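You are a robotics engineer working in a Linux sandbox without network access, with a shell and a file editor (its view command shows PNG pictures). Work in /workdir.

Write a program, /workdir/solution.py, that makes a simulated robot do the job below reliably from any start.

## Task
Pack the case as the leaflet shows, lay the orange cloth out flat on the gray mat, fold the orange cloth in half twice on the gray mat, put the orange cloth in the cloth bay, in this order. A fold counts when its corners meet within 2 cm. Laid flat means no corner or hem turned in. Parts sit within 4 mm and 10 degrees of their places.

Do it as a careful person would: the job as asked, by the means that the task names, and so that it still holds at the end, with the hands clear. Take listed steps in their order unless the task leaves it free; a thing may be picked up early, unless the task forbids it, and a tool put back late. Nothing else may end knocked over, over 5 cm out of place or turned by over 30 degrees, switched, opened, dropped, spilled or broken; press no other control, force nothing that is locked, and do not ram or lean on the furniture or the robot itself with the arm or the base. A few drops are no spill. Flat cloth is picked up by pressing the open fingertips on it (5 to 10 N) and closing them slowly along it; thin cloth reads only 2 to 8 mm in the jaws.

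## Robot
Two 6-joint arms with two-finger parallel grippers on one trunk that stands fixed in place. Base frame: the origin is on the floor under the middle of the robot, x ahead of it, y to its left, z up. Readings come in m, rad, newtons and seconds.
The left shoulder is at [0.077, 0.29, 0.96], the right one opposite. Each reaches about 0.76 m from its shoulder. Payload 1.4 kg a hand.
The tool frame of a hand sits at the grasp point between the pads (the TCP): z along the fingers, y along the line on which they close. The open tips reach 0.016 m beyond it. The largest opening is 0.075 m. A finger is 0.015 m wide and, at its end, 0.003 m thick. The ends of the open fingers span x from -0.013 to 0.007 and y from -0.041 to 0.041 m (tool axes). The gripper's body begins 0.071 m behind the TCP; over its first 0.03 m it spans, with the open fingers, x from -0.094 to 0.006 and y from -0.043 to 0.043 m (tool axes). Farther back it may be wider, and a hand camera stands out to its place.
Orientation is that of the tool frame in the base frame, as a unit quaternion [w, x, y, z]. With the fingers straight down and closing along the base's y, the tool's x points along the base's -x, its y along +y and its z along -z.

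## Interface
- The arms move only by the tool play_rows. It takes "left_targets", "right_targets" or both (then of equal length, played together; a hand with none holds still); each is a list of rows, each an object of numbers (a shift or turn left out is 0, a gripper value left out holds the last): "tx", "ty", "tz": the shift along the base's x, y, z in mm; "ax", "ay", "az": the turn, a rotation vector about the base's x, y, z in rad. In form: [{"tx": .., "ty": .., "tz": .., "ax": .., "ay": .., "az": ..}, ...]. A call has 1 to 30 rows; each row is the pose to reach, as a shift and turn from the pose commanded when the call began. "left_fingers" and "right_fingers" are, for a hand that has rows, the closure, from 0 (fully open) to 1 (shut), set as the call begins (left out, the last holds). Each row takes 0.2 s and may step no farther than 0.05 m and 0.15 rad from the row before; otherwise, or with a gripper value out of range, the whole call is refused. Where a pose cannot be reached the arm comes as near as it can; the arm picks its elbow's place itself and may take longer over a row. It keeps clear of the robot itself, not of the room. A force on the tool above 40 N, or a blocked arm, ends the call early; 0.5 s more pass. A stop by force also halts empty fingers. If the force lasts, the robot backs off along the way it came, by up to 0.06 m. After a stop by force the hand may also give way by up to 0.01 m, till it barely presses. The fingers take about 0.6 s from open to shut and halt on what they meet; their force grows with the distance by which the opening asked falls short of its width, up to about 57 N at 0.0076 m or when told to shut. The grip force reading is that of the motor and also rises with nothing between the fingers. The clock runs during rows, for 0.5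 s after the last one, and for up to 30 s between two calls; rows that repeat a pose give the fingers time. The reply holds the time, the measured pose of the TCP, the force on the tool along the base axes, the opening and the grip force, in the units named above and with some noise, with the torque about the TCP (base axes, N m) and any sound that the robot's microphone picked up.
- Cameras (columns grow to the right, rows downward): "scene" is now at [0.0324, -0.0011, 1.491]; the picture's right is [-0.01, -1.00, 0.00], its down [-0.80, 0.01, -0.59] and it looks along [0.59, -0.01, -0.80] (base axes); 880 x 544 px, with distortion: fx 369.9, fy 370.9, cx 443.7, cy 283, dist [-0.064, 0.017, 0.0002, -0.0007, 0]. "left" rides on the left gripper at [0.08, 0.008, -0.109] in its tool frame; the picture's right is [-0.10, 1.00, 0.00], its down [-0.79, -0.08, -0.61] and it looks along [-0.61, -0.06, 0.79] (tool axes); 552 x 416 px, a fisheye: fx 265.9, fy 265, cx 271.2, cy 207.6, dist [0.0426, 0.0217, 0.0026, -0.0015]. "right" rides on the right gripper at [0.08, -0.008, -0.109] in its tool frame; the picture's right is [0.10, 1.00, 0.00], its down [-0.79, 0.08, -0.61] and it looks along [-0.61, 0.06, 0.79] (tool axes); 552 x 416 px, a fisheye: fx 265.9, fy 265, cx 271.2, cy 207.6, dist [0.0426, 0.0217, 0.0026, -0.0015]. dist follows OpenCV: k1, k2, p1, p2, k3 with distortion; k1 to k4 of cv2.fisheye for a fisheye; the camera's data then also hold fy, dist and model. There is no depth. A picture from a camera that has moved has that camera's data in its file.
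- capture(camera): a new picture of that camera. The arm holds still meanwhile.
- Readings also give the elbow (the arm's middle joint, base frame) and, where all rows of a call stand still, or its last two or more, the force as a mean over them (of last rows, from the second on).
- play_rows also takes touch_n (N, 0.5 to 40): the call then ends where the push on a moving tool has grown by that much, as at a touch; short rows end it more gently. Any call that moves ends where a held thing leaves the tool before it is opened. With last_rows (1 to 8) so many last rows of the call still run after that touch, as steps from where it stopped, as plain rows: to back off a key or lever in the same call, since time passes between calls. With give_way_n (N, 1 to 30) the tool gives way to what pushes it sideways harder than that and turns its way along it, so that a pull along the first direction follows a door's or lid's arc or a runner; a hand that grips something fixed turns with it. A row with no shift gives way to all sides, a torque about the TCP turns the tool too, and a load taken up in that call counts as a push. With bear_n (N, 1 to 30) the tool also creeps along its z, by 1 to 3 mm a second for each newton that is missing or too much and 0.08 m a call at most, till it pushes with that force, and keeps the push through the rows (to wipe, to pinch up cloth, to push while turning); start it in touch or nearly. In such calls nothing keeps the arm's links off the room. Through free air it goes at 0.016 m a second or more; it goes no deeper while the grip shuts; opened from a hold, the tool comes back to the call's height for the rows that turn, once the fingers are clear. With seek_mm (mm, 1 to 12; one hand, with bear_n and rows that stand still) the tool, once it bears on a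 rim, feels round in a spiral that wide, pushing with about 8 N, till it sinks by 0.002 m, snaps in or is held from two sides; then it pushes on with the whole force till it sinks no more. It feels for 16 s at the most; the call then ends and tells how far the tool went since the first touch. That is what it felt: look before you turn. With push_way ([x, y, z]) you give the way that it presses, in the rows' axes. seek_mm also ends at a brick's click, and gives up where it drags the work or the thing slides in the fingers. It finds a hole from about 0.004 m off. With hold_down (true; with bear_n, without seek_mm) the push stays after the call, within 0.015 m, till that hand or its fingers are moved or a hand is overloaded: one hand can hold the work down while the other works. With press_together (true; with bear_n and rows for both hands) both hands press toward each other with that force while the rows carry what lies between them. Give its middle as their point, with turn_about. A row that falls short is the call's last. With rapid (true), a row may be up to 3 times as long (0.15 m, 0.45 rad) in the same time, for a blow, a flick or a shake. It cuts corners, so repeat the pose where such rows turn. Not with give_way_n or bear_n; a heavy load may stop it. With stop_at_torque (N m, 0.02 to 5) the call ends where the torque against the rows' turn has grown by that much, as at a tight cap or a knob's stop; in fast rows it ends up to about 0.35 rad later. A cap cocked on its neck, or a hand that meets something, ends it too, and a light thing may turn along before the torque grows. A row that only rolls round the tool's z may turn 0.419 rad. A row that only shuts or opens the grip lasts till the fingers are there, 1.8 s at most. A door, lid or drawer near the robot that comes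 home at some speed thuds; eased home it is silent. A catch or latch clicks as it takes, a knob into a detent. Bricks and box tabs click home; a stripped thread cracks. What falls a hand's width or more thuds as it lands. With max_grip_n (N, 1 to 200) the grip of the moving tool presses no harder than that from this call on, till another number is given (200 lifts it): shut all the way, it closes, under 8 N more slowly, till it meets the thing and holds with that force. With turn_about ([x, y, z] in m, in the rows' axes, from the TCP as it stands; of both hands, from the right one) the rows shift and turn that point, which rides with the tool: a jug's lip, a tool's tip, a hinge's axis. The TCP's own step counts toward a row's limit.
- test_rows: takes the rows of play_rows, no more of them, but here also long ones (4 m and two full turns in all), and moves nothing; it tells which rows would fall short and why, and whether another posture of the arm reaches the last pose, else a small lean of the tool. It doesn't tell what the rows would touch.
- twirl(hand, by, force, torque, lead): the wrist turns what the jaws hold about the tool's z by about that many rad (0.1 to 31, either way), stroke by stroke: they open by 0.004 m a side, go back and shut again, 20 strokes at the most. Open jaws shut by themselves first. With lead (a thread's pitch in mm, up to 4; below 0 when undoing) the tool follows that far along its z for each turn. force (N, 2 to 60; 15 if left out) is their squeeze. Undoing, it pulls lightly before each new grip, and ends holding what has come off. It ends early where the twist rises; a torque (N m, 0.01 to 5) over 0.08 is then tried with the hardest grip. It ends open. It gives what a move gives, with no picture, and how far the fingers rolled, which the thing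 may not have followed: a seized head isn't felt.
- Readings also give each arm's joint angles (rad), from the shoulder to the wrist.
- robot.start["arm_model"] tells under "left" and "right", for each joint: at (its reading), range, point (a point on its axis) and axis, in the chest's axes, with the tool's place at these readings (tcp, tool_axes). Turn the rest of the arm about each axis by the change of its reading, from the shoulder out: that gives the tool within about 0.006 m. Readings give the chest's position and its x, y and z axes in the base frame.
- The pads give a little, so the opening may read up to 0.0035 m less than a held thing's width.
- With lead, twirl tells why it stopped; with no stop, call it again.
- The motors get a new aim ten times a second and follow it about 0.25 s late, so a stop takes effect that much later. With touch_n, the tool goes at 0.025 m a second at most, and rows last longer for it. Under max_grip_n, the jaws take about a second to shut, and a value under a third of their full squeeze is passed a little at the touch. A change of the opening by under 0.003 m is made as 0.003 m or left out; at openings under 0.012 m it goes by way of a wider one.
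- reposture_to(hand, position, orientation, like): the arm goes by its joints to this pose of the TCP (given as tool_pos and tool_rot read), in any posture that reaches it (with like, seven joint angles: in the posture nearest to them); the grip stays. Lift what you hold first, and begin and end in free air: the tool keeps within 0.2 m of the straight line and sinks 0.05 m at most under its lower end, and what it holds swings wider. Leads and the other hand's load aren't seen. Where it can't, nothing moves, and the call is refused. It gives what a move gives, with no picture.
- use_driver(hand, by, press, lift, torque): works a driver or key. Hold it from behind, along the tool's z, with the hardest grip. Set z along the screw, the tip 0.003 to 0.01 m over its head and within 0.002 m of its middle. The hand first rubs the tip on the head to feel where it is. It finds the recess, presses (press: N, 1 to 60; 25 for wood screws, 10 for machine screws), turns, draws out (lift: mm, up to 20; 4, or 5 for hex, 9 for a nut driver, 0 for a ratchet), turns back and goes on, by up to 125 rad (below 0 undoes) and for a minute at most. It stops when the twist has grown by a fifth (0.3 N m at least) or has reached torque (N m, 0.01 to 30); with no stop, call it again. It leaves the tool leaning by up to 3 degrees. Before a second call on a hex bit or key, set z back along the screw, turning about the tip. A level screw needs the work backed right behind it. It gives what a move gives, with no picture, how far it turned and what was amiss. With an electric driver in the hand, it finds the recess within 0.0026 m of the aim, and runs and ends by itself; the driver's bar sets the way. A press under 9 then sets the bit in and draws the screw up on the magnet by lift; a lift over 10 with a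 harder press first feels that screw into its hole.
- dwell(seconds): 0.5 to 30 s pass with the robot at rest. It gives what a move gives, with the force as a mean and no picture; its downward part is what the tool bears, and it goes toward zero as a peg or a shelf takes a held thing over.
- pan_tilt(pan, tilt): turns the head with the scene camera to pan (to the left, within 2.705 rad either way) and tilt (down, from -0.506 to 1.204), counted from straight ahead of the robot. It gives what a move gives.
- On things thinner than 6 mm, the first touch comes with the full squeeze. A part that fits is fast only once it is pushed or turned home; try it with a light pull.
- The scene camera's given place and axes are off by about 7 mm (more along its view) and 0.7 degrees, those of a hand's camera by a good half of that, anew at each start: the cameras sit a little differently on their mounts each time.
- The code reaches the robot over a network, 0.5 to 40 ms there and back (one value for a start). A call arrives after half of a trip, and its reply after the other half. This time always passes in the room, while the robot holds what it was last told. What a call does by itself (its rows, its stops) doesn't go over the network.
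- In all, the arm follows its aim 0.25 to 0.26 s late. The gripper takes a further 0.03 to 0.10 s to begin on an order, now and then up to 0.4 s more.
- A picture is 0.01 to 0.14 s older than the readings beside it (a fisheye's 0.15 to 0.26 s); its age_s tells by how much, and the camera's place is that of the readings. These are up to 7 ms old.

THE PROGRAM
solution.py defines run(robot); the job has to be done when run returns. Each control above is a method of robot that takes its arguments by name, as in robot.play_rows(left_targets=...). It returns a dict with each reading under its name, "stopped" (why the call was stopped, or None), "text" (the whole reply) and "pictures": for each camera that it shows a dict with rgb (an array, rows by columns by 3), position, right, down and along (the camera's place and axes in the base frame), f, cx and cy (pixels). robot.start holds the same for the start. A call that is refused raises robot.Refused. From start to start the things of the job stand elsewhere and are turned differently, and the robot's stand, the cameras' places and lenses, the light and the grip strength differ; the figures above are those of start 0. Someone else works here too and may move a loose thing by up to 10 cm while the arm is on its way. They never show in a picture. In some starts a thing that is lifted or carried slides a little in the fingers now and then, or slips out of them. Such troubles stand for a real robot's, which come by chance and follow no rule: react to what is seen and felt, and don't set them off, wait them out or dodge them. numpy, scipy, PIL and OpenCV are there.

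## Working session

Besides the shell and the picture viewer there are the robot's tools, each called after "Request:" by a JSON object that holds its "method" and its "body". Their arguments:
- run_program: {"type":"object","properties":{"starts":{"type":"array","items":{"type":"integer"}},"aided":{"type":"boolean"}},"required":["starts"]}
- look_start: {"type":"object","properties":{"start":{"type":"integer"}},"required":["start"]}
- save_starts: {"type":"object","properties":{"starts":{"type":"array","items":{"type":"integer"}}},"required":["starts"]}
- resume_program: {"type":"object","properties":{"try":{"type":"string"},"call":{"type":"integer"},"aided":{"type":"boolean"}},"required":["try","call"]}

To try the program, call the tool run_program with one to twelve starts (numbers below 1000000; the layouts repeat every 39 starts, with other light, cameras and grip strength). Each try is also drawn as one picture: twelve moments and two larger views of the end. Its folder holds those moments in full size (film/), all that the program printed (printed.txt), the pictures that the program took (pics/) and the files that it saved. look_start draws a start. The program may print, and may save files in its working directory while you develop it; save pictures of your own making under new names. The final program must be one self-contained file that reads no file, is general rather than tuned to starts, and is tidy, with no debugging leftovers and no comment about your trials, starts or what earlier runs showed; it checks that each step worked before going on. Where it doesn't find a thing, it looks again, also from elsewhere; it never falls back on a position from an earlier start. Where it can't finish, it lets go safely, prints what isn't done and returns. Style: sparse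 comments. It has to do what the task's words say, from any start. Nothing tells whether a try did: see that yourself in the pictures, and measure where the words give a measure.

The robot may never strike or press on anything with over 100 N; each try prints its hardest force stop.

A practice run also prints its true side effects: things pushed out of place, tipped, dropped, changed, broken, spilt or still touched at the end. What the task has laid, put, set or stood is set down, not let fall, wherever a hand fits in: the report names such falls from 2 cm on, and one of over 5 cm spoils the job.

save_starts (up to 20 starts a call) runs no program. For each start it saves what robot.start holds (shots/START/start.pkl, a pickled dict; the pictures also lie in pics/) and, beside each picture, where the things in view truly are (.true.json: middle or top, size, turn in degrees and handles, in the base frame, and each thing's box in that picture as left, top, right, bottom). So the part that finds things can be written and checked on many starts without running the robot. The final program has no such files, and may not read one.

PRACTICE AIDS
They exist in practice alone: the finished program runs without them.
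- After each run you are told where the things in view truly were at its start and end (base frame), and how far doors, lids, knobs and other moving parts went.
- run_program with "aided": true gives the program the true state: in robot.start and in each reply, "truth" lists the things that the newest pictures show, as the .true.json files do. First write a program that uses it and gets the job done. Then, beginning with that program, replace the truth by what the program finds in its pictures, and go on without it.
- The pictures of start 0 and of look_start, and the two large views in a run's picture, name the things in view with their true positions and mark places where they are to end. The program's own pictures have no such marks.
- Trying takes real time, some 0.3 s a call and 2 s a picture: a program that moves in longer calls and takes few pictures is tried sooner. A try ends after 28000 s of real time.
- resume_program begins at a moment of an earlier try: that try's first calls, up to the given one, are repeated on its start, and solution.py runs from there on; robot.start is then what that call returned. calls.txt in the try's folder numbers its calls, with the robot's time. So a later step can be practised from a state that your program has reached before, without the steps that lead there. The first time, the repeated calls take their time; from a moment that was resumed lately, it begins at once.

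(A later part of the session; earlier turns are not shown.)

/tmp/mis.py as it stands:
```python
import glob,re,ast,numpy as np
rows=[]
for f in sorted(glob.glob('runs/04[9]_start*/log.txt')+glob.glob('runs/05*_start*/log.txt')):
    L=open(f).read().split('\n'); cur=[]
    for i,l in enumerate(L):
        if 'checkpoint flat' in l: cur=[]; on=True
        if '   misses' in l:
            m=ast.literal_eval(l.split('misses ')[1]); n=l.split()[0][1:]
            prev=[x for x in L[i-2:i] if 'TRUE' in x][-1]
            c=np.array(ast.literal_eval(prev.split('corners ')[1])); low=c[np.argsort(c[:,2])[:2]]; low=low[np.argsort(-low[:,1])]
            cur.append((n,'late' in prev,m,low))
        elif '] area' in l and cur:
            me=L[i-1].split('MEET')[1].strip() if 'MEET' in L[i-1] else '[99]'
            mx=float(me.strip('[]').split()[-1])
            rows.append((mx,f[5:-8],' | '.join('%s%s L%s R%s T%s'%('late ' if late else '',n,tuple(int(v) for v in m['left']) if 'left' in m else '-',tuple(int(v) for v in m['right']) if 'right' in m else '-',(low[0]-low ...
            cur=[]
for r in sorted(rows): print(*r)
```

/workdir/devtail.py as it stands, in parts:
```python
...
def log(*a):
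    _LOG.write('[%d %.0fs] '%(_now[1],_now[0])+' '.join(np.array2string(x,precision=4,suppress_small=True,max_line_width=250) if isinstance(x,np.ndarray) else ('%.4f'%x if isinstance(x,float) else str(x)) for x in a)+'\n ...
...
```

```bash
cd /workdir && git status 2>/dev/null | head -3; sed -i "s#runs/04\[9\]_start\*/log.txt')+glob.glob('runs/05\*_start#runs/056_start*/xx.txt')+glob.glob('runs/056_start#" /tmp/mis.py; python3 /tmp/mis.py | cut -c1-250; grep -h "rolls\|iron" runs/056_start*/log.txt | cut -c1-150; cat rel.py
```

```text
4.1 056_start1 157 L(-14,2) R(-13,-1) T[-2,262,3,1] | late 159 L(0,0) R(0,-1) T[-2,262,3,1]
4.1 056_start14 136 L(-8,-5) R(-7,-8) T[-4,261,4,1] | late 138 L(0,0) R(0,0) T[-4,261,4,1]
9.1 056_start4 94 L(-2,-3) R(-3,-7) T[2,262,4,4] | late 96 L(0,0) R(-1,0) T[3,262,4,3]
10.0 056_start0 98 L(-16,4) R(-10,2) T[-8,262,3,1] | late 100 L(-2,1) R(0,1) T[-11,263,3,1]
12.0 056_start7 99 L(-13,7) R(-9,3) T[-1,263,2,3] | late 101 L(-2,1) R(0,0) T[-4,263,3,3]
12.2 056_start8 150 L(-12,-2) R(-11,-3) T[-5,259,4,1] | late 152 L(-2,0) R(-1,0) T[-5,259,4,1]
12.4 056_start25 132 L(-13,-1) R(-12,-4) T[0,261,2,1] | late 134 L(0,0) R(0,0) T[-1,261,2,1]
19.2 056_start11 61 L(-15,3) R(-3,1) T[-11,261,1,1] | late 63 L(-2,0) R(2,1) T[-16,261,1,1]
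19.2 056_start19 129 L(-10,5) R(-7,2) T[-5,260,4,2] | late 131 L(0,0) R(0,0) T[-6,260,4,2]
19.6 056_start32 118 L(-13,-7) R(-11,-10) T[2,262,1,1] | late 120 L(1,1) R(-3,0) T[5,262,1,1]
[100 193s]    rolls [[[1.57, -0.15, -0.2], [1.57, -0.15, -0.45], [1.57, -0.15, -0.45], [1.57, -0.15, -0.45], [1.57, 0.0, 0.0]], [[1.57, 0.15, -0.2], [
[139 256s] iron 0.0278 1
[159 294s]    rolls [[[-1.57, 0.15, 0.2], [-1.57, 0.15, 0.45], [-1.57, 0.15, 0.45], [-1.57, 0.15, 0.45], [-1.57, 0.15, 0.0]], [[1.57, 0.15, -0.2], [1.
[198 351s] iron 0.0278 1
[63 114s]    rolls [[[-1.57, 0.15, 0.2], [-1.57, 0.15, 0.45], [-1.57, 0.15, 0.45], [-1.57, 0.15, 0.45], [-1.57, 0.15, 0.0]], [[1.57, 0.15, -0.2], [1.5
[121 212s] iron 0.0278 1
[138 262s]    rolls [[[-1.57, 0.15, 0.2], [-1.57, 0.15, 0.45], [-1.57, 0.15, 0.45], [-1.57, 0.15, 0.45], [-1.57, 0.15, 0.0]], [[1.57, 0.15, -0.2], [1.
[177 318s] iron 0.0000 1
[131 248s]    rolls [[[-1.57, 0.15, 0.2], [-1.57, 0.15, 0.45], [-1.57, 0.15, 0.45], [-1.57, 0.15, 0.45], [-1.57, 0.15, 0.0]], [[1.57, 0.15, -0.2], [1.
[189 342s] iron 0.0000 1
[134 253s]    rolls [[[-1.57, 0.15, 0.2], [-1.57, 0.15, 0.45], [-1.57, 0.15, 0.45], [-1.57, 0.15, 0.45], [-1.57, 0.15, 0.0]], [[1.57, 0.15, -0.2], [1.
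[171 310s] iron 0.0278 1
[120 235s]    rolls [[[1.57, -0.15, -0.2], [1.57, -0.15, -0.45], [1.57, -0.15, -0.45], [1.57, -0.15, -0.45], [1.57, -0.15, 0.0]], [[1.57, 0.15, -0.2],
[161 298s] iron 0.0000 1
[96 174s]    rolls [[[-1.57, 0.15, 0.2], [-1.57, 0.15, 0.45], [-1.57, 0.15, 0.45], [-1.57, 0.15, 0.45], [-1.57, 0.15, 0.0]], [[1.57, 0.15, -0.2], [1.5
[133 230s] iron 0.0000 1
[101 198s]    rolls [[[-1.57, 0.15, 0.2], [-1.57, 0.15, 0.45], [-1.57, 0.15, 0.45], [-1.57, 0.15, 0.45], [-1.57, 0.15, 0.0]], [[1.57, 0.15, -0.2], [1.
[138 254s] iron 0.0000 1
[152 287s]    rolls [[[1.57, 0.0, -0.2], [1.57, 0.0, -0.45], [1.57, 0.0, -0.45], [1.57, 0.0, -0.45], [1.57, 0.0, 0.0]], [[1.57, 0.3, -0.2], [1.57, 0.1
[189 347s] iron 0.0000 1
# corners relative to the bottom one (LB), in stack order LT RT RB, from fold 2 on
import sys,re,glob,ast,numpy as np
for run in sys.argv[1:]:
  for d in sorted(glob.glob('runs/%s*'%run)):
    rows=[];order=None;out=''
    for l in open(d+'/log.txt'):
        m=re.match(r'\[(\d+) \d+s\] (.*?) ?TRUE open (\S+) top \S+ corners (.*)',l)
        if m:
            c=np.array(ast.literal_eval(m[4])); note=m[2].strip(); last=c
            if order is not None and np.linalg.norm(c[:,None]-c,axis=2).max()<200 and note!='trailed':
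                r=c[order]-c[order[0]]; out+=' | %s %s [%d]'%(note[:3] or '-',' '.join('%d,%d,%d'%tuple(p) for p in r[1:]),np.linalg.norm(c[:,None]-c,axis=2).max())
        elif 'checkpoint flat' in l:
            k=np.argsort(last[:,0]); near=k[:2][np.argsort(last[k[:2],1])]; far=k[2:][np.argsort(last[k[2:],1])]; order=[far[1],near[1],near[0],far[0]]
        elif 'BADFOLD' in l: order=None; out+=' BAD'
        elif order is not None and '  shut' in l and 'f1' in seen: w=l.split(); out+=' {%.1f@%d}'%(float(w[-2])*1000,float(w[-1]))
        elif order is not None and ' area' in l and l.strip().endswith(']') and out: out+=' L'+l.strip().split('[')[-1][:-1].replace('  ',' ')
        if 'checkpoint' in l: seen=l.split()[3]
    if out: print(d[5:],out)
```

```bash
cd /workdir && sed -n '/checkpoint flat/,$p' runs/056_start7/log.txt | cut -c1-220 | head -80; python3 rel.py 054; python3 rel.py 053
```

```text
[85 171s] checkpoint flat call 85
[85 171s] press [('left', [-123, 125], [-1.57, 0.15, 0.0], [-1.57, 0.15, 0.0]), ('right', [-108, -111], [1.77, 0.15, 0.0], [1.57, 0.15, 0.0])] cost 0.7106
[85 171s]    passing [0.0891 0.0891 0.0891]
[89 183s]   change 0.0883
[91 186s]   pressed left miss [-1.1  0.4 -0.6] F [-0.1 -0.3 13.9]
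[91 186s]   pressed right miss [-2.4  0.4 -0.4] F [-0.7  0.2  9.9]
[93 189s]   shut left 0.0016 56.8000
[93 189s]   shut right 0.0022 6.3000
[94 189s] shut TRUE open 0.9400 top 0.7540 corners [[111, 156, 1], [119, -110, 1], [-119, -123, 0], [-132, 139, 1]]
[97 192s]   carried left 0.0016 57.1000 miss [ 1.7 -3.1 -0.2] F [-1.  -0.8 -1.5]
[97 192s]   carried right 0.0022 5.5000 miss [ 0.5 -1.  -1.8] F [-2.5 -2.2 -1.1]
[98 195s]   carried left 0.0016 56.9000 miss [ 0.5 -1.5  2. ] F [ 1.1 -0.3  1.3]
[98 195s]   carried right 0.0022 5.8000 miss [0.5 3.4 4. ] F [2.5 0.7 0.8]
[99 195s] trailed TRUE open 0.6100 top 0.8560 corners [[-106, 165, 2], [-105, -98, 3], [42, -99, 94], [40, 155, 95]]
[99 195s]    misses {'left': [-13.0, 7.0], 'right': [-9.0, 3.0]}
[100 198s]   carried left 0.0016 57.0000 miss [ 3.9 -0.6  0.1] F [-3.4  1.4  0.3]
[100 198s]   carried right 0.0022 5.4000 miss [-0.1 -2.6 -3.8] F [4.3 2.8 0.2]
[101 198s] late TRUE open 0.5100 top 0.8040 corners [[-109, 166, 3], [-105, -97, 3], [-46, -100, 43], [-42, 164, 50]]
[101 198s]    misses {'left': [-2.0, 1.0], 'right': [0.0, -0.0]}
[101 198s]    rolls [[[-1.57, 0.15, 0.2], [-1.57, 0.15, 0.45], [-1.57, 0.15, 0.45], [-1.57, 0.15, 0.45], [-1.57, 0.15, 0.0]], [[1.57, 0.15, -0.2], [1.57, 0.15, -0.2], [1.57, 0.15, -0.45], [1.57, 0.15, -0.45], [1.57, 0.15
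[102 201s]   carried left 0.0016 57.6000 miss [ 0.3  3.2 -1.5] F [ 0.6 -0.2  1.6]
[102 201s]   carried right 0.0022 5.5000 miss [ 0.4 -0.8  2.1] F [0.5 0.7 2. ]
[103 201s] landing TRUE open 0.4600 top 0.7610 corners [[-114, 167, 2], [-104, -97, 1], [-100, -98, 3], [-101, 168, 2]]
[103 201s] landing MEET [ 4.6 13. ]
[104 204s]   carried left 0.0016 56.8000 miss [-3.8  0.6 -1.1] F [ 2.2  0.3 -1.6]
[104 204s]   carried right 0.0016 57.2000 miss [-2.1 -0.8 -2.2] F [ 2.7  1.8 -1.4]
[105 204s] arrived TRUE open 0.4800 top 0.7560 corners [[-118, 165, 1], [-106, -99, 0], [-106, -99, 1], [-107, 165, 2]]
[105 204s] arrived MEET [ 1. 11.]
[109 210s]    passing [0.1587 0.1288 0.1314]
[112 213s]  TRUE open 0.5000 top 0.7530 corners [[-129, 163, 1], [-105, -100, 1], [-117, -100, 1], [-124, 164, 2]]
[112 213s]  MEET [ 5.2 12. ]
[112 213s] area 0.503 2(-113,-101 a92 f0.6) x(19,-95 a87 f0.4) x(-1,175 a85 f0.4) 0(-130,161 a89 f0.3) [132 272 129 263]
[112 213s] checkpoint f1 call 112
[112 213s] press [('left', [-53, -84], [0.06, 0.0, -0.02], [0.06, 0.0, 0.7])] cost 0.0197
[116 226s]   change 0.0102
[118 229s]   pressed left miss [-0.5 -0.1 -2.1] F [-1.1  2.3  9.6]
[123 233s]   shut left 0.0022 57.3000
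[124 233s] shut TRUE open 0.4700 top 0.7660 corners [[-127, 162, 1], [-82, -89, 25], [-98, -101, 12], [-125, 161, 2]]
[124 233s] shut MEET [ 2.4 23.9]
[126 236s]   carried left 0.0022 57.3000 miss [-0.5  1.2 -3.5] F [ 2.7 -3.1 -0.6]
[127 236s]    extent [-134.1   -0.6]
[127 236s] top TRUE open 0.2700 top 0.8650 corners [[-127, 162, 1], [-103, 57, 117], [-122, 53, 116], [-125, 161, 2]]
[127 236s] top MEET [ 2.4 19.4]
[128 239s]   carried left 0.0022 57.0000 miss [-0.7  0.7 -2.2] F [-2.2 -0.8  1.5]
[129 239s]    extent [-123.3    3.1]
[129 239s] arrived TRUE open 0.2400 top 0.7850 corners [[-128, 162, 1], [-104, 147, 44], [-128, 157, 44], [-127, 163, 2]]
[129 239s] arrived MEET [ 1.7 26.  42.4 43.3 50.5 51.5]
[130 241s]   carried left 0.0022 56.7000 miss [ 0.5  1.  -0.7] F [ 1.  -0.3  1.7]
[134 247s]   carried left 0.0242 0.2000 miss [-1.8 -3.3  0.3] F [ 2.3 -1.6 -1.4]
[138 254s]  TRUE open 0.2500 top 0.7690 corners [[-128, 162, 1], [-110, 170, 8], [-128, 175, 4], [-130, 162, 3]]
[138 254s]  MEET [ 2.8 13.2 13.3 19.1 20.9 22.1]
[138 254s] area 0.258 x(-127,39 a94 f0.6) x(12,47 a95 f1.0) x(7,177 a85 f0.6) 2(-129,175 a89 f0.5) [140 129 137 135]
[138 254s] iron 0.0000 1
[138 254s] press [('left', [-107, 117], [0.01, 0.0, 0.5], [0.01, 0.0, 0.5]), ('right', [-106, 56], [-0.6, -0.15, -0.45], [-0.6, -0.15, -0.45])] cost 0.0000
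[138 254s]    passing [0.0985 0.0985 0.0985]
[142 262s]   change 0.0105
[144 265s]   SHORT right hand out of reach, approached as far as the arm can: row 2 (row 2: the arm would meet the robot's body; short by 0.008 m and 0.017 rad)
[144 265s]   pressed left miss [-0.8 -1.7  1. ] F [0.  1.5 6.5]
[144 265s]   pressed right miss [0.  3.7 2.8] F [-0.6 -1.1  3.9]
[145 266s]   SHORT right hand out of reach, approached as far as the arm can: row 1 (row 1: the arm would meet the robot's body; short by 0.049 m and 0.14 rad)
[145 266s]   slid left [-1.  5.  0.] [-1. 58.  0.] [-2.1 -3.6  5.7]
[145 266s]   slid right [-0.  4.  3.] [0. 0. 0.] [-1.8 -4.2  4.3]
[146 269s]    passing [0.1745 0.1629 0.1664]
[149 275s]  TRUE open 0.2500 top 0.7650 corners [[-128, 163, 1], [-108, 177, 8], [-128, 179, 2], [-130, 163, 3]]
[149 275s]  MEET [ 2.8 16.  16.2 21.  25.4 26.6]
[149 275s] area 0.262 x(-126,40 a92 f0.4) x(9,47 a101 f1.1) x(9,178 a87 f0.4) 2(-129,177 a93 f0.4) [135 131 138 136]
[149 275s] checkpoint f2 call 149
[149 275s] press [('right', [-41, 53], [0.01, 0.15, -0.16], [0.0, 0.0, 0.0]), ('left', [-104, 150], [0.6, -0.15, 0.45], [0.6, -0.15, 0.45])] cost 0.0882
[149 275s]    passing [0.1182 0.1182 0.1182]
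[153 282s]   change 0.0155
[155 286s]   pressed right miss [-0.7 -0.7  0.5] F [ 0.7 -0.3  9.3]
[155 286s]   pressed left miss [-0.7 -1.6  1.6] F [-2.7  1.9 12.7]
[161 296s]   shut right 0.0075 23.9000
[162 296s] shut TRUE open 0.2500 top 0.7670 corners [[-130, 160, 1], [-112, 173, 5], [-131, 175, 3], [-132, 160, 3]]
[162 296s] shut MEET [ 2.8 15.  15.2 19.2 22.6 23.9]
[164 301s]   carried right 0.0074 23.7000 miss [-0.3  0.1 -2.6] F [ 0.6  0.4 -1.3]
[165 305s]   carried right 0.0075 24.1000 miss [ 1.7 -1.   3.9] F [-5.6  0.6  0.5]
[166 305s] arrived TRUE open 0.2500 top 0.7760 corners [[5, -251, 14], [27, -248, 19], [12, -238, 17], [3, -250, 16]]
[166 305s] arrived MEET [ 3.  15.  15.1 18.1 22.8 24.3]
[174 321s] bay TRUE open 0.2600 top 0.7740 corners [[6, -248, 14], [28, -245, 19], [13, -236, 17], [4, -248, 16]]
054_start52  {2.1@55} | top 8,-2,1 5,-109,91 10,-115,97 [150] | arr 7,-1,1 1,-20,34 9,-22,33 [40] | arr 7,-1,1 1,-20,35 9,-21,34 [40] | - 3,-2,2 0,10,7 2,1,7 [13] L134 136 129 138 | - 3,-1,2 -1,10,5 1,1,5 [12] L133 136 127 138 | shu 3,-1,2 -2,10,5 1,-1,5 [12] | bay 2,-2,2 4,4,7 2,-10,5 [14]
054_start53  {2.2@57} | top 4,-1,1 12,-126,113 15,-124,104 [169] | arr 4,-1,2 3,-33,44 13,-40,42 [59] | arr 4,-2,1 2,-26,43 13,-33,41 [54] | arr 4,-2,1 4,-22,42 14,-29,41 [52] | - 3,-2,2 -2,11,3 0,-1,3 [13] L136 136 128 139 | - 2,-1,2 -3,11,3 -1,-1,3 [13] L136 136 128 139 | shu 2,-2,2 -3,9,5 -1,-4,4 [13] | bay 1,-1,2 3,6,6 -1,-10,3 [16]
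054_start54  {2.4@52} | top 10,-1,0 7,-106,104 23,-130,98 [164] | arr 9,1,0 -1,-21,35 17,-45,37 [60] | arr 9,1,1 0,-18,37 17,-37,38 [55] | arr 9,0,1 -1,-15,37 17,-35,38 [54] | - 6,0,0 -6,11,3 -3,-4,9 [16] L133 138 123 140 | - 5,0,1 -7,10,2 -4,-3,3 [15] L132 137 125 141 | shu 4,0,1 -6,6,5 -2,-10,6 [16] | bay 3,-1,1 -3,2,7 -3,-15,6 [17]
054_start55  {3.9@11} | top 9,-3,1 11,-114,108 14,-129,105 [166] | arr 9,-2,1 2,-21,24 7,-30,27 [40] | arr 9,-1,2 0,-6,26 6,-15,29 [33] | arr 9,-1,2 0,-3,26 6,-12,29 [31] | - 7,-1,2 -3,-3,0 -4,-10,1 [14] L137 124 136 130 | - 7,-2,2 -4,-4,0 -5,-11,0 [15] L136 124 138 130 | shu 7,-1,2 -5,-4,0 -6,-12,0 [17] | bay 6,-2,2 -4,-3,0 -7,-16,0 [19]
054_start56  {2.2@54} | top 12,0,1 17,-114,118 25,-131,105 [169] | arr 12,1,1 3,-23,43 14,-37,41 [56] | arr 12,0,1 4,-12,43 15,-25,42 [51] | arr 12,0,1 4,-10,43 15,-23,42 [50] | - 9,0,2 -1,7,4 -2,-9,1 [16] L141 133 129 137 | - 9,0,2 -2,7,3 -4,-9,0 [16] L141 133 129 137 | shu 9,0,2 -1,8,4 -2,-10,1 [18] | bay 8,0,3 5,4,3 3,-11,1 [15]
054_start57  BAD L127 271 122 262 {2.3@55} | top -1,-4,0 -4,-126,96 -6,-121,92 [158] | arr -2,-2,0 3,-49,32 3,-49,28 [58] | arr -2,-1,1 3,-43,32 4,-43,28 [53] | arr -2,-1,1 4,-40,32 4,-41,28 [51] | - -3,0,3 -4,-4,11 -3,-10,11 [15] L134 132 134 129 | - -3,1,2 -4,-3,7 -4,-9,8 [12] L134 132 135 129 | shu -3,1,3 -4,-3,9 -3,-9,10 [13] | bay -3,0,3 -2,-6,8 -7,-13,7 [16]
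054_start58  {3.6@12} | top 3,-3,1 32,-117,107 5,-117,87 [161] | arr 0,-2,2 28,-20,32 1,-30,13 [46] | arr 0,-2,3 29,-7,35 0,-17,24 [45] | - 0,-2,1 30,7,5 -6,-8,7 [39] L133 119 138 119 | - -1,-2,1 31,7,3 -8,-8,1 [41] L133 119 141 119 | shu -1,-2,1 31,9,4 -5,-9,3 [40] | bay 0,0,1 37,-5,4 -6,-13,4 [43]
054_start59  {3.4@14} | top 2,1,0 4,-117,109 -4,-114,104 [160] | arr 2,1,4 13,-37,40 4,-34,34 [56] | - 1,2,3 12,5,13 4,-3,12 [18] L137 131 141 126 | - 0,1,2 11,5,9 3,-4,8 [15] L138 132 141 128 | shu 0,1,2 10,5,10 4,-6,10 [15] | bay -1,1,3 12,2,12 -4,-21,8 [28]
054_start60  {7.2@18} L117 267 128 263 {3.2@5} | top 9,8,1 -2,-115,103 -9,-109,99 [160] | arr 10,9,1 5,-26,47 0,-26,40 [58] | arr 10,9,1 7,-24,46 2,-23,41 [55] | - 10,10,2 1,15,13 -3,9,9 [19] L139 136 126 139 | - 8,7,1 0,14,2 -4,6,1 [14] L138 137 132 137 | shu 7,6,1 -2,13,2 -4,5,1 [13] | bay 3,5,3 -1,8,6 -3,-4,3 [12]
054_start61  {3.1@10} | top 8,1,3 28,-135,120 30,-141,114 [183] | arr 9,1,3 23,-32,54 23,-41,51 [69] | - 4,1,2 4,11,3 3,7,5 [12] L136 135 128 134 | - 5,0,2 4,10,2 2,6,4 [10] L136 134 130 134 | shu 4,1,2 3,11,2 1,5,7 [11] | bay 4,0,4 7,5,11 0,-8,11 [14]
054_start62  {2.5@15} | top -4,-3,0 10,-139,102 6,-149,103 [181] | arr -4,-2,0 18,-50,38 15,-59,39 [72] | - -8,-3,-1 -5,-6,6 -6,-9,8 [13] L131 133 133 130 | - -10,-3,0 -7,-6,3 -7,-8,4 [11] L131 133 134 129 | shu -10,-4,0 -6,-7,3 -7,-11,5 [13] | bay -10,-1,1 -1,-5,3 -12,-24,-1 [26]
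053_start0  {2.2@57} | top 6,2,1 11,-76,95 45,-149,89 [179] | arr 6,2,1 -2,3,16 33,-50,37 [70] | arr 6,3,1 -2,6,15 32,-46,38 [67] | - 6,3,1 -4,3,0 0,0,9 [10] L136 136 114 132 BAD L120 271 129 264 {1.9@56} | top 4,5,2 5,-100,100 11,-105,107 [152] | arr 2,5,0 23,5,24 20,-8,31 [38]
053_start1  {2.9@14} | top 7,-4,0 27,-70,95 7,-116,106 [157] | arr 7,-2,0 10,5,10 9,-15,35 [39] | - 3,-3,0 3,1,2 -1,-7,-1 [9] L137 134 128 128 | shu 3,-3,1 -1,0,1 -2,-11,0 [11] | bay 3,-1,1 5,1,2 2,-13,2 [14] | - 3,-1,1 5,1,2 2,-13,2 [14] L136 119 152 139 BAD L122 274 123 263 {1.9@57} | top 2,-1,1 17,-74,98 21,-105,111 [154] | arr 1,1,3 10,4,10 24,-3,31 [39] | arr 2,2,3 9,10,12 25,3,31 [39] | - 2,2,3 4,6,4 19,5,8 [21] L137 131 132 132 | shu -1,3,1 0,6,1 12,6,6 [14] | bay 1,1,4 4,2,4 10,-5,8 [13]
053_start11  {2.2@57} | top 25,-5,-1 6,-131,96 10,-141,88 [166] | arr 25,-4,-1 12,-37,35 17,-50,26 [58] | - 23,-3,-2 7,-4,25 7,-8,31 [37] L140 133 128 128 | shu 18,0,-2 3,-1,13 3,-3,20 [26] | bay 13,0,8 7,-4,24 -1,-16,27 [31]
053_start19  {2.2@50} | top 7,-1,0 15,-88,113 23,-105,115 [157] | arr 6,0,1 2,8,26 12,2,30 [32] | - 6,-1,0 -4,7,0 1,2,3 [12] L136 143 120 135 | shu 5,0,1 -7,6,0 -2,-2,3 [13] | bay 4,0,1 2,4,3 4,-8,3 [12]
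053_start25  {2.3@59} | top 11,-3,1 24,-142,107 27,-141,106 [179] | arr 9,-2,2 9,-43,41 14,-41,40 [60] | - 4,-2,0 -20,12,3 -17,10,6 [27] L138 151 123 131 BAD L130 272 128 266 {2.0@58} | top 1,1,5 20,-125,118 33,-141,102 [177] | arr 0,1,5 11,-5,49 37,-48,32 [68] | - -3,3,3 -9,26,0 -2,28,5 [28] L138 148 122 143 BAD
053_start32  {3.7@15} | top 2,5,3 3,-121,110 -3,-121,108 [165] | arr 3,6,3 10,-28,41 5,-28,38 [51] | - 0,6,2 1,8,7 -4,-1,5 [10] L137 136 134 134 | shu -1,7,1 0,10,3 -6,1,3 [10] | bay 0,4,4 8,5,6 1,-4,4 [11]
053_start33  {8.1@27} L126 268 131 260 {6.2@26} L124 268 132 263 {7.0@23} L126 269 132 264 {2.4@49} | top 6,-7,1 37,-139,108 44,-140,100 [179] | arr 5,-4,2 14,-14,54 24,-37,42 [60] | - 2,-4,1 0,16,1 0,12,7 [20] L138 142 114 134 BAD
053_start35  {7.3@17} L129 271 129 262 {4.6@6} | top -2,-3,1 -6,-140,99 -4,-143,95 [171] | arr -1,2,3 0,-48,32 2,-53,25 [59] | arr 0,3,3 -2,-42,33 1,-47,26 [55] | arr 0,4,3 -2,-42,33 1,-47,27 [56] | - 0,4,4 -8,-4,14 -6,-9,18 [21] L137 136 133 135 | shu -2,4,4 -6,-5,11 -4,-8,13 [15] | bay -1,1,6 -6,-9,10 -7,-12,14 [19] | - -1,1,6 -6,-9,10 -7,-12,14 [19] L134 138 140 139 BAD
053_start4  {2.3@56} | top 1,2,0 12,-121,113 9,-137,103 [173] | arr 0,3,0 9,-2,37 6,-38,25 [48] | arr -1,3,0 10,4,35 6,-33,23 [43] | - -1,2,0 5,16,8 5,3,24 [24] L140 135 118 138 | shu -3,2,0 2,17,4 1,8,10 [17] | bay -2,-1,3 5,8,12 -4,-7,8 [17]
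053_start7  {3.1@57} | top 13,-2,1 27,-120,90 29,-130,101 [167] | arr 11,-1,1 -3,-20,30 11,-9,24 [37] | - 8,-1,1 -12,-9,7 2,-6,3 [22] L126 119 141 124 | shu 3,-3,2 -14,-10,9 0,-7,4 [19] | bay 2,-1,2 -12,-4,7 -2,-11,4 [15]
053_start8  {4.6@10} | top 14,0,2 12,-115,104 3,-123,98 [157] | arr 13,1,3 19,-27,37 11,-33,39 [52] | arr 13,2,3 20,-20,37 12,-25,38 [47] | - 9,1,2 12,7,12 0,-2,10 [18] L141 134 133 127 | shu 9,1,2 11,7,9 0,-2,9 [15] | bay 8,0,3 14,5,9 8,-4,9 [17]
```

```bash
cd /workdir && cat > /tmp/f1.py <<'E'
import sys,re,glob,ast,numpy as np
for run in sys.argv[1:]:
  for d in sorted(glob.glob('runs/%s_*'%run)):
    order=None;out='';base=None
    for l in open(d+'/log.txt'):
        m=re.match(r'\[(\d+) \d+s\] (.*?) ?TRUE open (\S+) top \S+ corners (.*)',l)
        if m:
            c=np.array(ast.literal_eval(m[4])); note=m[2].strip(); last=c
            if order is not None and note in('trailed','late','landing','arrived',''):
                r=c[order]
                if note=='trailed': base=r[[0,0,3,3],0]; continue
                if base is None: continue
                x=r[:,0]-base
                out+=' | %s '%(note[:3] or 'end')+('L%d R%d'%(x[0],x[3]) if note=='late' else 'L%d/%d R%d/%d'%(x[0],x[1],x[3],x[2]))
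                if note=='': print(d[5:],m[1],out,'  skew low %d up %d  dy L%d R%d'%(r[0,0]-r[3,0],r[1,0]-r[2,0],r[1,1]-r[0,1],r[2,1]-r[3,1])); order=None; out=''
        elif 'checkpoint flat' in l:
            k=np.argsort(last[:,0]); near=k[:2][np.argsort(last[k[:2],1])]; far=k[2:][np.argsort(last[k[2:],1])]; order=[far[1],near[1],near[0],far[0]]; out=''; base=None
E
python3 /tmp/f1.py 053 054 056; grep -n "def open_out" -A32 src/h_pinch.py src/j_cloth.py
```

```text
053_start0 108  | lat L-3 R2 | end L-27/-20 R-17/-14   skew low -13 up -9  dy L2 R-1
053_start0 317  | lat L0 R0 | end L-12/-10 R-16/-17   skew low 10 up 13  dy L3 R4
053_start1 106  | lat L-4 R2 | end L-25/-17 R-14/-7   skew low -15 up -14  dy L-3 R-3
053_start1 323  | lat L6 R-7 | end L-8/-6 R-27/-22   skew low 5 up 2  dy L-1 R3
053_start11 273  | lat L1 R0 | end L-11/15 R-23/-16   skew low 8 up 27  dy L-4 R2
053_start19 107  | lat L-4 R1 | end L-31/-23 R-15/-14   skew low -22 up -15  dy L0 R-1
053_start25 98  | lat L-10 R8 | end L-35/-25 R-7/-6   skew low -24 up -15  dy L-3 R-2
053_start25 242  | lat L0 R0 | end L-12/-11 R-16/-12   skew low 6 up 3  dy L1 R2
053_start32 122  | lat L2 R-4 | end L-13/-12 R-24/-18   skew low 13 up 8  dy L4 R-1
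053_start33 109  | lat L-4 R4 | end L-25/-20 R-14/-13   skew low -17 up -13  dy L-5 R-2
053_start35 117  | lat L0 R1 | end L-11/-13 R-16/-14   skew low 13 up 9  dy L-3 R1
053_start4 134  | lat L0 R0 | end L-15/-13 R-18/-15   skew low 11 up 10  dy L2 R0
053_start7 114  | lat L-12 R10 | end L-37/-23 R24/42   skew low -47 up -51  dy L-3 R4
053_start8 195  | lat L0 R-1 | end L-24/-11 R-30/-14   skew low 4 up 1  dy L0 R-1
054_start52 410  | lat L-2 R2 | end L-22/-13 R-12/-10   skew low -10 up -3  dy L-2 R-3
054_start53 393  | lat L-4 R2 | end L-22/-18 R-15/-11   skew low -14 up -14  dy L-2 R-3
054_start54 357  | lat L-5 R4 | end L-31/-21 R-11/-10   skew low -26 up -17  dy L-1 R-6
054_start55 445  | lat L-3 R1 | end L-27/-18 R-17/-9   skew low -19 up -18  dy L-2 R-4
054_start56 331  | lat L-8 R5 | end L-34/-23 R-10/-1   skew low -30 up -28  dy L-1 R-5
054_start57 445  | lat L-1 R0 | end L-20/-13 R-13/-12   skew low 6 up 12  dy L1 R3
054_start57 527  | lat L0 R0 | end L-12/-11 R-16/-14   skew low 11 up 10  dy L-2 R-1
054_start58 483  | lat L0 R0 | end L-18/-15 R7/34   skew low -27 up -51  dy L-4 R2
054_start59 584  | lat L0 R-1 | end L-14/-11 R-27/-18   skew low 18 up 12  dy L1 R-1
054_start60 580  | lat L-3 R3 | end L-21/-11 R-14/-8   skew low 12 up 16  dy L9 R-1
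054_start61 380  | lat L-1 R2 | end L-26/-17 R-17/-11   skew low -10 up -7  dy L1 R0
054_start62 346  | lat L2 R-6 | end L-12/-15 R-26/-21   skew low 14 up 6  dy L-3 R3
056_start0 111  | lat L-3 R0 | lan L-16/-3 R1/4 | arr L-18/-5 R-3/-2 | end L-29/-24 R-5/-15   skew low -32 up -17  dy L1 R-1
056_start1 170  | lat L0 R0 | lan L-3/3 R0/4 | arr L-5/0 R-2/2 | end L-16/-16 R-14/-18   skew low -4 up 0  dy L1 R-1
056_start11 74  | lat L-3 R2 | lan L-10/3 R2/9 | arr L-14/-2 R-1/3 | end L-24/-21 R1/-18   skew low -36 up -14  dy L0 R2
056_start14 149  | lat L0 R0 | lan L-2/4 R-2/15 | arr L-5/0 R-5/9 | end L-14/-18 R-12/-12   skew low -6 up -10  dy L0 R-2
056_start19 142  | lat L0 R1 | lan L-8/5 R0/-1 | arr L-11/0 R2/-1 | end L-24/-20 R6/-13   skew low -35 up -12  dy L-1 R2
056_start25 145  | lat L-1 R0 | lan L-2/4 R1/7 | arr L-6/-2 R-2/2 | end L-18/-22 R-4/-16   skew low -14 up -6  dy L0 R3
056_start32 131  | lat L1 R-2 | lan L0/0 R-3/4 | arr L-1/0 R-8/-3 | end L5/-14 R-10/-18   skew low 17 up 6  dy L-5 R1
056_start4 107  | lat L0 R-1 | lan L-2/7 R-2/5 | arr L-6/3 R-5/-1 | end L-9/-15 R-6/-15   skew low -1 up 2  dy L5 R1
056_start7 112  | lat L-3 R0 | lan L-8/5 R1/5 | arr L-12/-1 R-1/-1 | end L-23/-18 R0/-12   skew low -24 up -7  dy L1 R0
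056_start8 163  | lat L0 R0 | lan L-4/1 R0/3 | arr L-7/-3 R-3/-1 | end L-17/-18 R-3/-15   skew low -19 up -8  dy L4 R-2
src/j_cloth.py:214:    def open_out(self, handling, k, outward, newtons=3.0):
src/j_cloth.py-215-        """Bears down and opens so that the outer fingers alone move, which draws the ridges flat."""
src/j_cloth.py-216-        self.land(handling, k, newtons)
src/j_cloth.py-217-        shifts = {arm: way * handling.opening / 2 for arm, way in outward.items()}
src/j_cloth.py-218-        for share in (0.5, 1):
src/j_cloth.py-219-            step = {arm: shift * share for arm, shift in shifts.items()}
src/j_cloth.py-220-            self.bear(handling, k, [(step, newtons)], handling.opening * share)
src/j_cloth.py-221-        handling.shift(shifts)
src/j_cloth.py-222-        peek(self, 'opened', handling.arms)  # DEV
src/j_cloth.py-223-
src/j_cloth.py-224-    def sweep(self, handling):
src/j_cloth.py-225-        """Lets go of a hem that was turned over, stands the fingers up around its flap and strokes that out."""
src/j_cloth.py-226-        (arm,), rig = handling.arms, self.rig
src/j_cloth.py-227-        ahead, rolled = unit(handling.slides[arm] * (1, 1, 0)), handling.pose(arm, -1)
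src/j_cloth.py-228-        aside = rolled[:3, 1] * np.sign(rolled[2, 1]) * (abs(rolled[2, 1]) > 0.2)
src/j_cloth.py-229-        for opening in (0.012, 0.024):
src/j_cloth.py-230-            rig.play(rig.lines({arm: [shifted(rolled, opening / 2 * aside)]}), opening, free=False)
src/j_cloth.py-231-        peek(self, 'let go', handling.arms)  # DEV
src/j_cloth.py-232-        handling.angles[arm][-1, 2] = 0.0
src/j_cloth.py-233-        rig.play(rig.lines({arm: [handling.pose(arm, -1, 0.004 * ahead * norm(aside) + 0.001 * UP)]}, rest=1), free=False)
src/j_cloth.py-234-        peek(self, 'upright', handling.arms)  # DEV
src/j_cloth.py-235-        handling.shift(handling.slides)
src/j_cloth.py-236-        self.carry(handling, handling.count - 1, step=0.01)
src/j_cloth.py-237-        peek(self, 'swept', handling.arms)  # DEV
src/j_cloth.py-238-
src/j_cloth.py-239-    def withdraw(self, handling, k=-1):
src/j_cloth.py-240-        rig, arms = self.rig, handling.arms
src/j_cloth.py-241-        near, far = handling.above(self.room, k, 0.09), handling.above(self.room, k, 0.17, 0.06)
src/j_cloth.py-242-        rig.play(rig.lines({arm: [handling.pose(arm, k, 0.03 * UP), near[arm], far[arm]] for arm in arms}))
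src/j_cloth.py-243-        self.stand_by(arms)
src/j_cloth.py-244-
src/j_cloth.py-245-    def clear(self):
src/j_cloth.py-246-        """From wherever they stand, the hands set down what they hold and go back."""
```

```bash
cd /workdir && cat src/j_cloth.py; diff src_055/l_fold.py src/l_fold.py | head -60
```

```text
SIDE, FROM_HEM, FROM_SIDE = 0.265, 0.023, 0.012
EMPTY, FRICTION, PINCH_N, SWING_Z = 0.0006, 0.9, 7.0, 0.89
# The most that a ridge of one layer reads in the jaws, squeezed hard and lightly.
SINGLE = (0.00185, 0.00215)


def curve(start, end, height, shape):
    """Points from the start to the end, by rows of the share of the way and the share of the height."""
    runs, heights = np.array(shape, float).T
    return start + np.outer(runs, end - start) + np.outer(heights * height, UP)


RISING = ((0, 0), (0, 0.12), (0.1, 0.4), (0.3, 0.7), (0.6, 0.95), (1, 1))
TRAILING = ((0, 1), (0, 0.91), (0.17, 0.82), (0.35, 0.71), (0.57, 0.53), (0.8, 0.32), (1.07, 0.11), (1.06, 0.08), (1, 0))
OVERTURNING = (*TRAILING[:6], (0.88, 0.24), (0.8, 0.15), (0.66, 0.06), (0.6, 0))
TURNING = ((0, 0), (0.08, 0.25), (0.24, 0.62), (0.42, 0.94), (0.58, 1), (0.74, 0.72), (0.9, 0.3), (1, 0))


class Grip:
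    """Where to pinch a corner so that the ridge in the fingers runs along its hem to the next corner, or the last."""

    def __init__(self, corner, onward):
        self.along = unit(corner.inward + (1 if onward else -1) * np.cross(corner.inward, UP))
        self.into = unit(corner.inward - (1 if onward else -1) * np.cross(corner.inward, UP))
        self.point = corner.point + FROM_HEM * self.into + FROM_SIDE * self.along


class Hands:
    """Both hands' ways with the cloth."""

    def __init__(self, rig, bodies):
        guard = np.mgrid[0.176:0.177, -0.44:0.441:0.011, TABLE_Z:0.9:0.012].reshape(3, -1).T
        self.rig, self.site, self.room = rig, rig.site, Room(rig.site, [guard, *bodies])
        self.arms = (rig.left, rig.right)
        self.mat = rig.site.poses["mat"][:3, 3] + TABLE_Z * UP
        self.outline, self.wary = None, True

    def rise(self, arm):
        """Lifts a hand straight till it is high enough to swing, and if need be toward the middle of its reach."""
        for height, aside in ((0.03, 0.0), (0.03, 0.5), (0.05, 0.4), (0.05, 0.4), (0.03, 1.0), (0.05, 0.4), (0.05, 0.0)):
            if arm.at[2] > SWING_Z:
                return
            with contextlib.suppress(Unfinished):
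                easy = (arm.base + (0.3, -0.15 * arm.side, 0) - arm.at) * (1, 1, 0)
                self.rig.move(arm, [shifted(arm.T, height * (UP + aside * unit(easy)))], rest=1)
        if arm.at[2] < SWING_Z - 0.03:
            raise Unfinished("the %s hand can't be lifted" % arm.name)

    def passing(self, goals):
        """In which order both hands had best swing to these poses, and how far apart the arms stay then."""
        paths = {arm: [arm.aimed, *self.rig.swing(arm, goals[arm])] for arm in self.arms}
        apart = arms_apart(*(balls_of(arm, np.array([arm.true_at(q) for q in path])) for arm, path in paths.items()))
        rows = np.minimum(np.arange(1, max(apart.shape))[:, None], np.array(apart.shape) - 1)
        left, right = self.arms
        options = [([(left, right)], apart[tuple(rows.T)].min()),
                   ([(left,), (right,)], min(apart[1:, 0].min(), apart[-1].min())),
                   ([(right,), (left,)], min(apart[0, 1:].min(), apart[:, -1].min()))]
        log('   passing', np.array([o[1] for o in options]))  # DEV
        return max(options, key=lambda option: min(option[1], 0.02))

    def swing(self, goals, opening):
        """Swings the hands to poses; hands that would meet on the way first draw apart."""
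        for _ in range(3):
            order, room = self.passing(goals) if len(goals) == 2 else ([goals], np.inf)
            between = (self.rig.left.at - self.rig.right.at) * (1, 1, 0)
            if room > 0.008 or norm(between) > 0.25:
                break
            for arm in self.arms:
                with contextlib.suppress(Unfinished):
                    self.rig.move(arm, [shifted(arm.T, 0.03 * arm.side * unit(between) + 0.01 * UP)], rest=1)
        return next(filter(None, (self.rig.go({arm: goals[arm] for arm in arms}, opening) for arms in order)), None)

    def stand_by(self, arms):
        """Sends the hands to the sides of the mat, where their cameras look at it."""
        for arm in arms:
            self.rise(arm)
        grid = combined((-0.9, -0.6, -0.3, 0, 0.3, 0.6, 0.9), LEANS, ROLLS)
        cost = np.sum(((grid - (0, 0.6, 0)) / (0.6, 0.2, 0.7)) ** 2, 1)
        posts = [Stances(arm, vec(min(self.mat[0], 0.38), self.mat[1] + 0.28 * arm.side, 1.0),
                         grid - (arm.side * np.pi / 2, 0, 0), cost) for arm in arms]
        if goals := {post.arm: post.T[0] for post in posts if norm(post.arm.at - post.T[0, :3, 3]) > 0.03}:
            self.swing(goals, OPEN)

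    def survey(self):
        """The cloth's outline; unless it lies on the mat, with the arms out of the way and from more than one side."""
        self.rig.face(self.mat - (0, 0.06, 0))
        self.outline = Outline(self.rig.scene(), self.site)
        for aside in (-0.3, 0.15):
            if not self.outline.on_mat(0.05):
                self.rig.park(self.arms)
                self.rig.face(self.mat + (0, aside, 0))
                self.outline = max(self.outline, Outline(self.rig.scene(), self.site), key=lambda outline: outline.area)
        self.truth = true_cloth(self.rig)  # DEV
        log('area %.3f' % (self.outline.area / SIDE ** 2), ' '.join('%s(%d,%d a%d f%.1f)' % ('x' if self.truth is None or self.truth[0] is None or (d := np.linalg.norm((self.truth[0] - c.point)[:, :2], axis=1)).min() > 0.01 else d.argmin(), *(c.point - self.mat)[:2] * 1000, np.degrees(c.angle), c.flaw) for c in self.outline.corners), (sides_of(q) * 1000).astype(int) if (q := self.outline.quad()) else '')  # DEV
        return self.outline

    def look_from_the_sides(self):
        self.stand_by(self.arms)
        self.outline.compare([Outline(self.rig.look(arm), self.site) for arm in self.arms])
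        log('parallax', [int(c.parallax * 1000) for c in self.outline.corners])  # DEV

    @staticmethod
    def check(stopped):
        if stopped:
            raise Setback(stopped)

    def bear(self, handling, k, steps, opening=None, push=0.0):
        """Presses down near one of the points, by steps of a shift for each hand and a force."""
        self.rig.play({arm: [pressing(arm, handling.pose(arm, k, shifts.get(arm, 0) - 0.002 * UP), push - newtons * UP)
                             for shifts, newtons in steps] for arm in handling.arms}, opening, free=False)

    def glide(self, routes, newtons, pinning=()):
        """Slides the pressing fingers through their poses, pushing ahead by what friction holds them back."""
        counts, paths = np.max([self.rig.counts(poses, 0.009) for poses in routes.values()], 0), {}
        for arm, poses in routes.items():
            rows = [(nudged(T, share * gap(T, on)), unit(gap(T, on)[:3]))
                    for T, on, count in zip(poses, poses[1:], counts) for share in np.arange(1, count + 1) / count]
            force = PINCH_N + 1 if arm in pinning else newtons
            paths[arm] = [pressing(arm, shifted(T, -0.002 * UP), force * (FRICTION * way - UP))
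                          for T, way in rows + [rows[-1], rows[-1], (poses[-1], 0.0)]]
        self.rig.play(paths, free=False)
        for a, poses in routes.items(): log('  slid', a.name, (gap(poses[0], a.T)[:3] * 1000).round(), (gap(poses[0], poses[-1])[:3] * 1000).round(), a.force)  # DEV

    def slide(self, handling, k, shifts, newtons=3.0):
        routes = {arm: [handling.pose(arm, k), handling.pose(arm, k, shift)] for arm, shift in shifts.items()}
        self.glide(routes, newtons, handling.helpers)
        handling.shift(shifts)

    def come_down(self, handling):
        """Goes down to the first points, unless the cloth no longer lies there as it was seen."""
        rig, arms = self.rig, handling.arms
        self.check(not handling.feasible and "the cloth is out of reach")
        log('press', [(a.name, ((handling.routes[a][0] - self.mat) * 1000).astype(int)[:2].tolist(), handling.angles[a][0].round(2).tolist(), handling.angles[a][-1].round(2).tolist()) for a in arms], 'cost', handling.cost)  # DEV
        if idle := [arm for arm in self.arms if arm not in arms and arm.at[0] > 0.15]:
            rig.park(idle)
        openings = {arm: handling.opening * (arm not in handling.helpers) for arm in arms}
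        self.check(self.swing(handling.above(self.room, 0, 0.17, 0.06), openings))
        self.check(rig.play(rig.lines({arm: [T] for arm, T in handling.above(self.room, 0, 0.09).items()}, 0.03, 1)))
        change = max(self.outline.mismatch(rig.look(arm), handling.routes[arm][0], 0.05) for arm in arms)
        log('  change', change)  # DEV
        self.wary = not self.wary or change < 0.3
        self.check(not self.wary and "the cloth was moved")
        self.check(rig.play(rig.lines({arm: [handling.pose(arm, 0, height * UP) for height in (0.03, 0.012, 0.005)]
                                       for arm in arms}, 0.03, 1)))

    def press(self, handling, newtons):
        self.come_down(handling)
        self.bear(handling, 0, [({}, newtons * share) for share in (0, 0.5, 1, 1)])
        for a in handling.arms: log('  pressed', a.name, 'miss', (gap(handling.pose(a, 0), a.T) * 1000).round(1)[:3], 'F', a.force)  # DEV
        peek(self, 'pressed', handling.arms)  # DEV

    def pinch(self, handling):
        """Takes up a ridge of the top layer."""
        self.press(handling, PINCH_N)
        self.bear(handling, 0, [({}, PINCH_N)], 0.0)
        self.test_grip(handling, {})

    def plough(self, handling, thickness, push, pinned=None, thickest=OPEN):
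        """Takes up all layers at a side: the outer finger, skimming the mat, closes on the inner one at the first point.

        If a point is to be pinned, the other hand bears on it meanwhile, so that the layers don't shift."""
        arm, wide, inward = handling.arms[0], handling.opening, handling.into
        self.check(not handling.feasible and "the cloth is out of reach")
        openings = np.r_[np.linspace(wide, 0.0125, round((wide - 0.0125) / 0.009) + 1), 0]
        stance = handling.angles[arm][0]
        rolls = lowering(stance[0], -inward) * thickness / np.maximum(openings - 0.0015, 0.012)
        stance[2] = rolls[0]
        if pinned is not None:
            handling.assist(self.room, next(other for other in self.arms if other is not arm), pinned)
        handling.shift({arm: -wide / 2 * inward})
        self.press(handling, PINCH_N)
        own = handling.only(arm)
        for opening, stance[2] in zip(openings[1:], rolls[1:]):
            self.bear(own, 0, [({arm: (wide - opening) / 2 * inward}, PINCH_N)], opening, push * inward)
            peek(self, 'closing', handling.arms)  # DEV
        handling.shift({arm: wide / 2 * inward})
        for helper in handling.helpers:
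            peek(self, 'held', handling.arms)  # DEV
            self.withdraw(handling.only(helper))
        handling.arms = [arm]
        self.test_grip(handling, {arm: -inward}, SINGLE, thickest)

    def test_grip(self, handling, outward, thinnest=(EMPTY, EMPTY), thickest=OPEN):
        self.rig.play(self.rig.lines(handling.poses([0], 0.001 * UP), rest=1), free=False)
        for a in handling.arms: log('  shut', a.name, a.width, a.squeeze)  # DEV
        peek(self, 'shut', handling.arms)  # DEV
        if not all(thinnest[bool(arm.squeeze < 35)] < arm.width < thickest for arm in handling.arms):
            self.open_out(handling, 0, outward)
            self.withdraw(handling, 0)
            raise Setback("the cloth was not pinched")

    def carry(self, handling, first=1, last=None, step=0.025, free=True):
        """Follows the routes; after a stop, from the next point on."""
        last = handling.count - 1 if last is None else last
        self.check(not handling.feasible and "the way is out of reach")
        for _ in range(3):
            stopped = self.rig.play(self.rig.lines(handling.poses(range(first, last + 1)), step, 1), free=free)
            for a in handling.arms: log('  carried', a.name, a.width, a.squeeze, 'miss', (gap(handling.pose(a, last), a.T) * 1000).round(1)[:3], 'F', a.force)  # DEV
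            if not stopped:
                return
            nearest = np.argmin(sum(np.linalg.norm(handling.routes[arm] - arm.at, axis=1) for arm in handling.arms))
            first = int(np.clip(nearest + 1, first, last))
        raise Setback(stopped)

    def land(self, handling, k, newtons):
        """Presses down on what lies under one of the points."""
        for arm in handling.arms:
            point, roll = handling.routes[arm][k], handling.angles[arm][k, 2]
            handling.shift({arm: (self.site.floor(point) + arm.width / 2 * abs(np.sin(roll)) - point[2]) * UP})
        self.bear(handling, k, [({}, 0), ({}, newtons)])

    def open_out(self, handling, k, outward, newtons=3.0):
        """Bears down and opens so that the outer fingers alone move, which draws the ridges flat."""
        self.land(handling, k, newtons)
        shifts = {arm: way * handling.opening / 2 for arm, way in outward.items()}
        for share in (0.5, 1):
            step = {arm: shift * share for arm, shift in shifts.items()}
            self.bear(handling, k, [(step, newtons)], handling.opening * share)
        handling.shift(shifts)
        peek(self, 'opened', handling.arms)  # DEV

    def sweep(self, handling):
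        """Lets go of a hem that was turned over, stands the fingers up around its flap and strokes that out."""
        (arm,), rig = handling.arms, self.rig
        ahead, rolled = unit(handling.slides[arm] * (1, 1, 0)), handling.pose(arm, -1)
        aside = rolled[:3, 1] * np.sign(rolled[2, 1]) * (abs(rolled[2, 1]) > 0.2)
        for opening in (0.012, 0.024):
            rig.play(rig.lines({arm: [shifted(rolled, opening / 2 * aside)]}), opening, free=False)
        peek(self, 'let go', handling.arms)  # DEV
        handling.angles[arm][-1, 2] = 0.0
        rig.play(rig.lines({arm: [handling.pose(arm, -1, 0.004 * ahead * norm(aside) + 0.001 * UP)]}, rest=1), free=False)
        peek(self, 'upright', handling.arms)  # DEV
        handling.shift(handling.slides)
        self.carry(handling, handling.count - 1, step=0.01)
        peek(self, 'swept', handling.arms)  # DEV

    def withdraw(self, handling, k=-1):
        rig, arms = self.rig, handling.arms
        near, far = handling.above(self.room, k, 0.09), handling.above(self.room, k, 0.17, 0.06)
        rig.play(rig.lines({arm: [handling.pose(arm, k, 0.03 * UP), near[arm], far[arm]] for arm in arms}))
        self.stand_by(arms)

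    def clear(self):
        """From wherever they stand, the hands set down what they hold and go back."""
        rig = self.rig
        if holding := [arm for arm in self.arms if EMPTY < arm.width < 0.009]:
            with contextlib.suppress(Unfinished):
                rig.play(rig.lines({arm: [shifted(arm.T, min(self.site.floor(arm.at) + 0.035 - arm.at[2], 0) * UP)]
                                    for arm in holding}))
            rig.hold(holding, JAWS)
        self.stand_by(self.arms)
3c3
< STEPS = 60
---
> STEPS, BLUR = 60, 0.007
5c5,6
<                      (0.107, 0, 0.079), (0.066, 0, 0.052), (0.017, 0, 0.02), (0.013, 0, 0.002)])
---
>                      (0.107, 0, 0.079), (0.066, 0, 0.052), (0.017, 0, 0.02), (0.013, 0, 0.004), (0.013, 0, 0.002)])
> LEADING = (0, 0, 0, 0, 0, 0.2, 0.45, 0.45, 0.45, 0)
12c13
< HALVED = np.array([(0.11, 0.256, 0.11, 0.252), (0.141, 0.283, 0.141, 0.276)])
---
> HALVED = np.array([(0.11, 0.246, 0.11, 0.246), (0.141, 0.283, 0.141, 0.276)])
16c17
< def is_folded(outline, bounds, share):
---
> def is_folded(outline, bounds, share, leeway):
19,20c20,21
<     return bool(quad and np.all(np.clip(sides_of(quad), *bounds) == sides_of(quad))
<                 and abs(outline.area / SIDE ** 2 / share - 1) < 0.11 and outline.on_mat(0.012))
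---
>     return bool(quad and np.abs(np.clip(sides_of(quad), *bounds) - sides_of(quad)).max() <= leeway
>                 and abs(outline.area / SIDE ** 2 / share - 1) < 0.11 + 8 * leeway and outline.on_mat(0.012))
32c33,35
<         """Both hands lift the cloth by its near hem, trail its far half on the mat and come back over that."""
---
>         """Both hands lift the cloth by its near hem, trail its far half on the mat and come back over that.
> 
>         The fingertips lead as they land, so that the hem does not roll under."""
41a45
>         dips = np.outer(np.r_[np.zeros(len(RISING)), LEADING], (1, 0, 0))
43c47
<                         slides={arm: vec(-0.02, 0, 0) for arm in grips}, slack=0.2)
---
>                         slides={arm: vec(-0.02, 0, 0) for arm in grips}, slack=0.2, dips=dips)
46,47c50,51
<         """How far each hand's landing is from its place over the corner under it, and whether both are seen."""
<         corners, misses = Outline(self.rig.scene(), self.hands.site).corners, {}
---
>         """How far each hand's landing is from its place over the corner under it, and whether that hem lies flat."""
>         outline, misses, ends = Outline(self.rig.scene(), self.hands.site), {}, []
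51c55
<             seen = [(corner.point - expected) * (1, 1, 0) for corner in corners if corner.flaw < 2
---
>             seen = [corner for corner in outline.corners if corner.flaw < 2
54c58,59
<                 misses[arm] = min(seen, key=norm)
---
>                 ends.append(min(seen, key=lambda corner: norm(corner.point - expected)))
>                 misses[arm] = (ends[-1].point - expected) * (1, 1, 0)
58c63,64
<         return dict(zip(fold.arms, (left - excess, right + excess))), len(misses) == 2
---
>         flat = len(ends) == 2 and outline.strays(*ends) + 0.25 * abs(left[0] - right[0]) < 0.013
>         return dict(zip(fold.arms, (left - excess, right + excess))), flat
62c68
<         hands, turn = self.hands, fold.count - 5
---
>         hands, turn = self.hands, fold.count - 6
75a82,83
```

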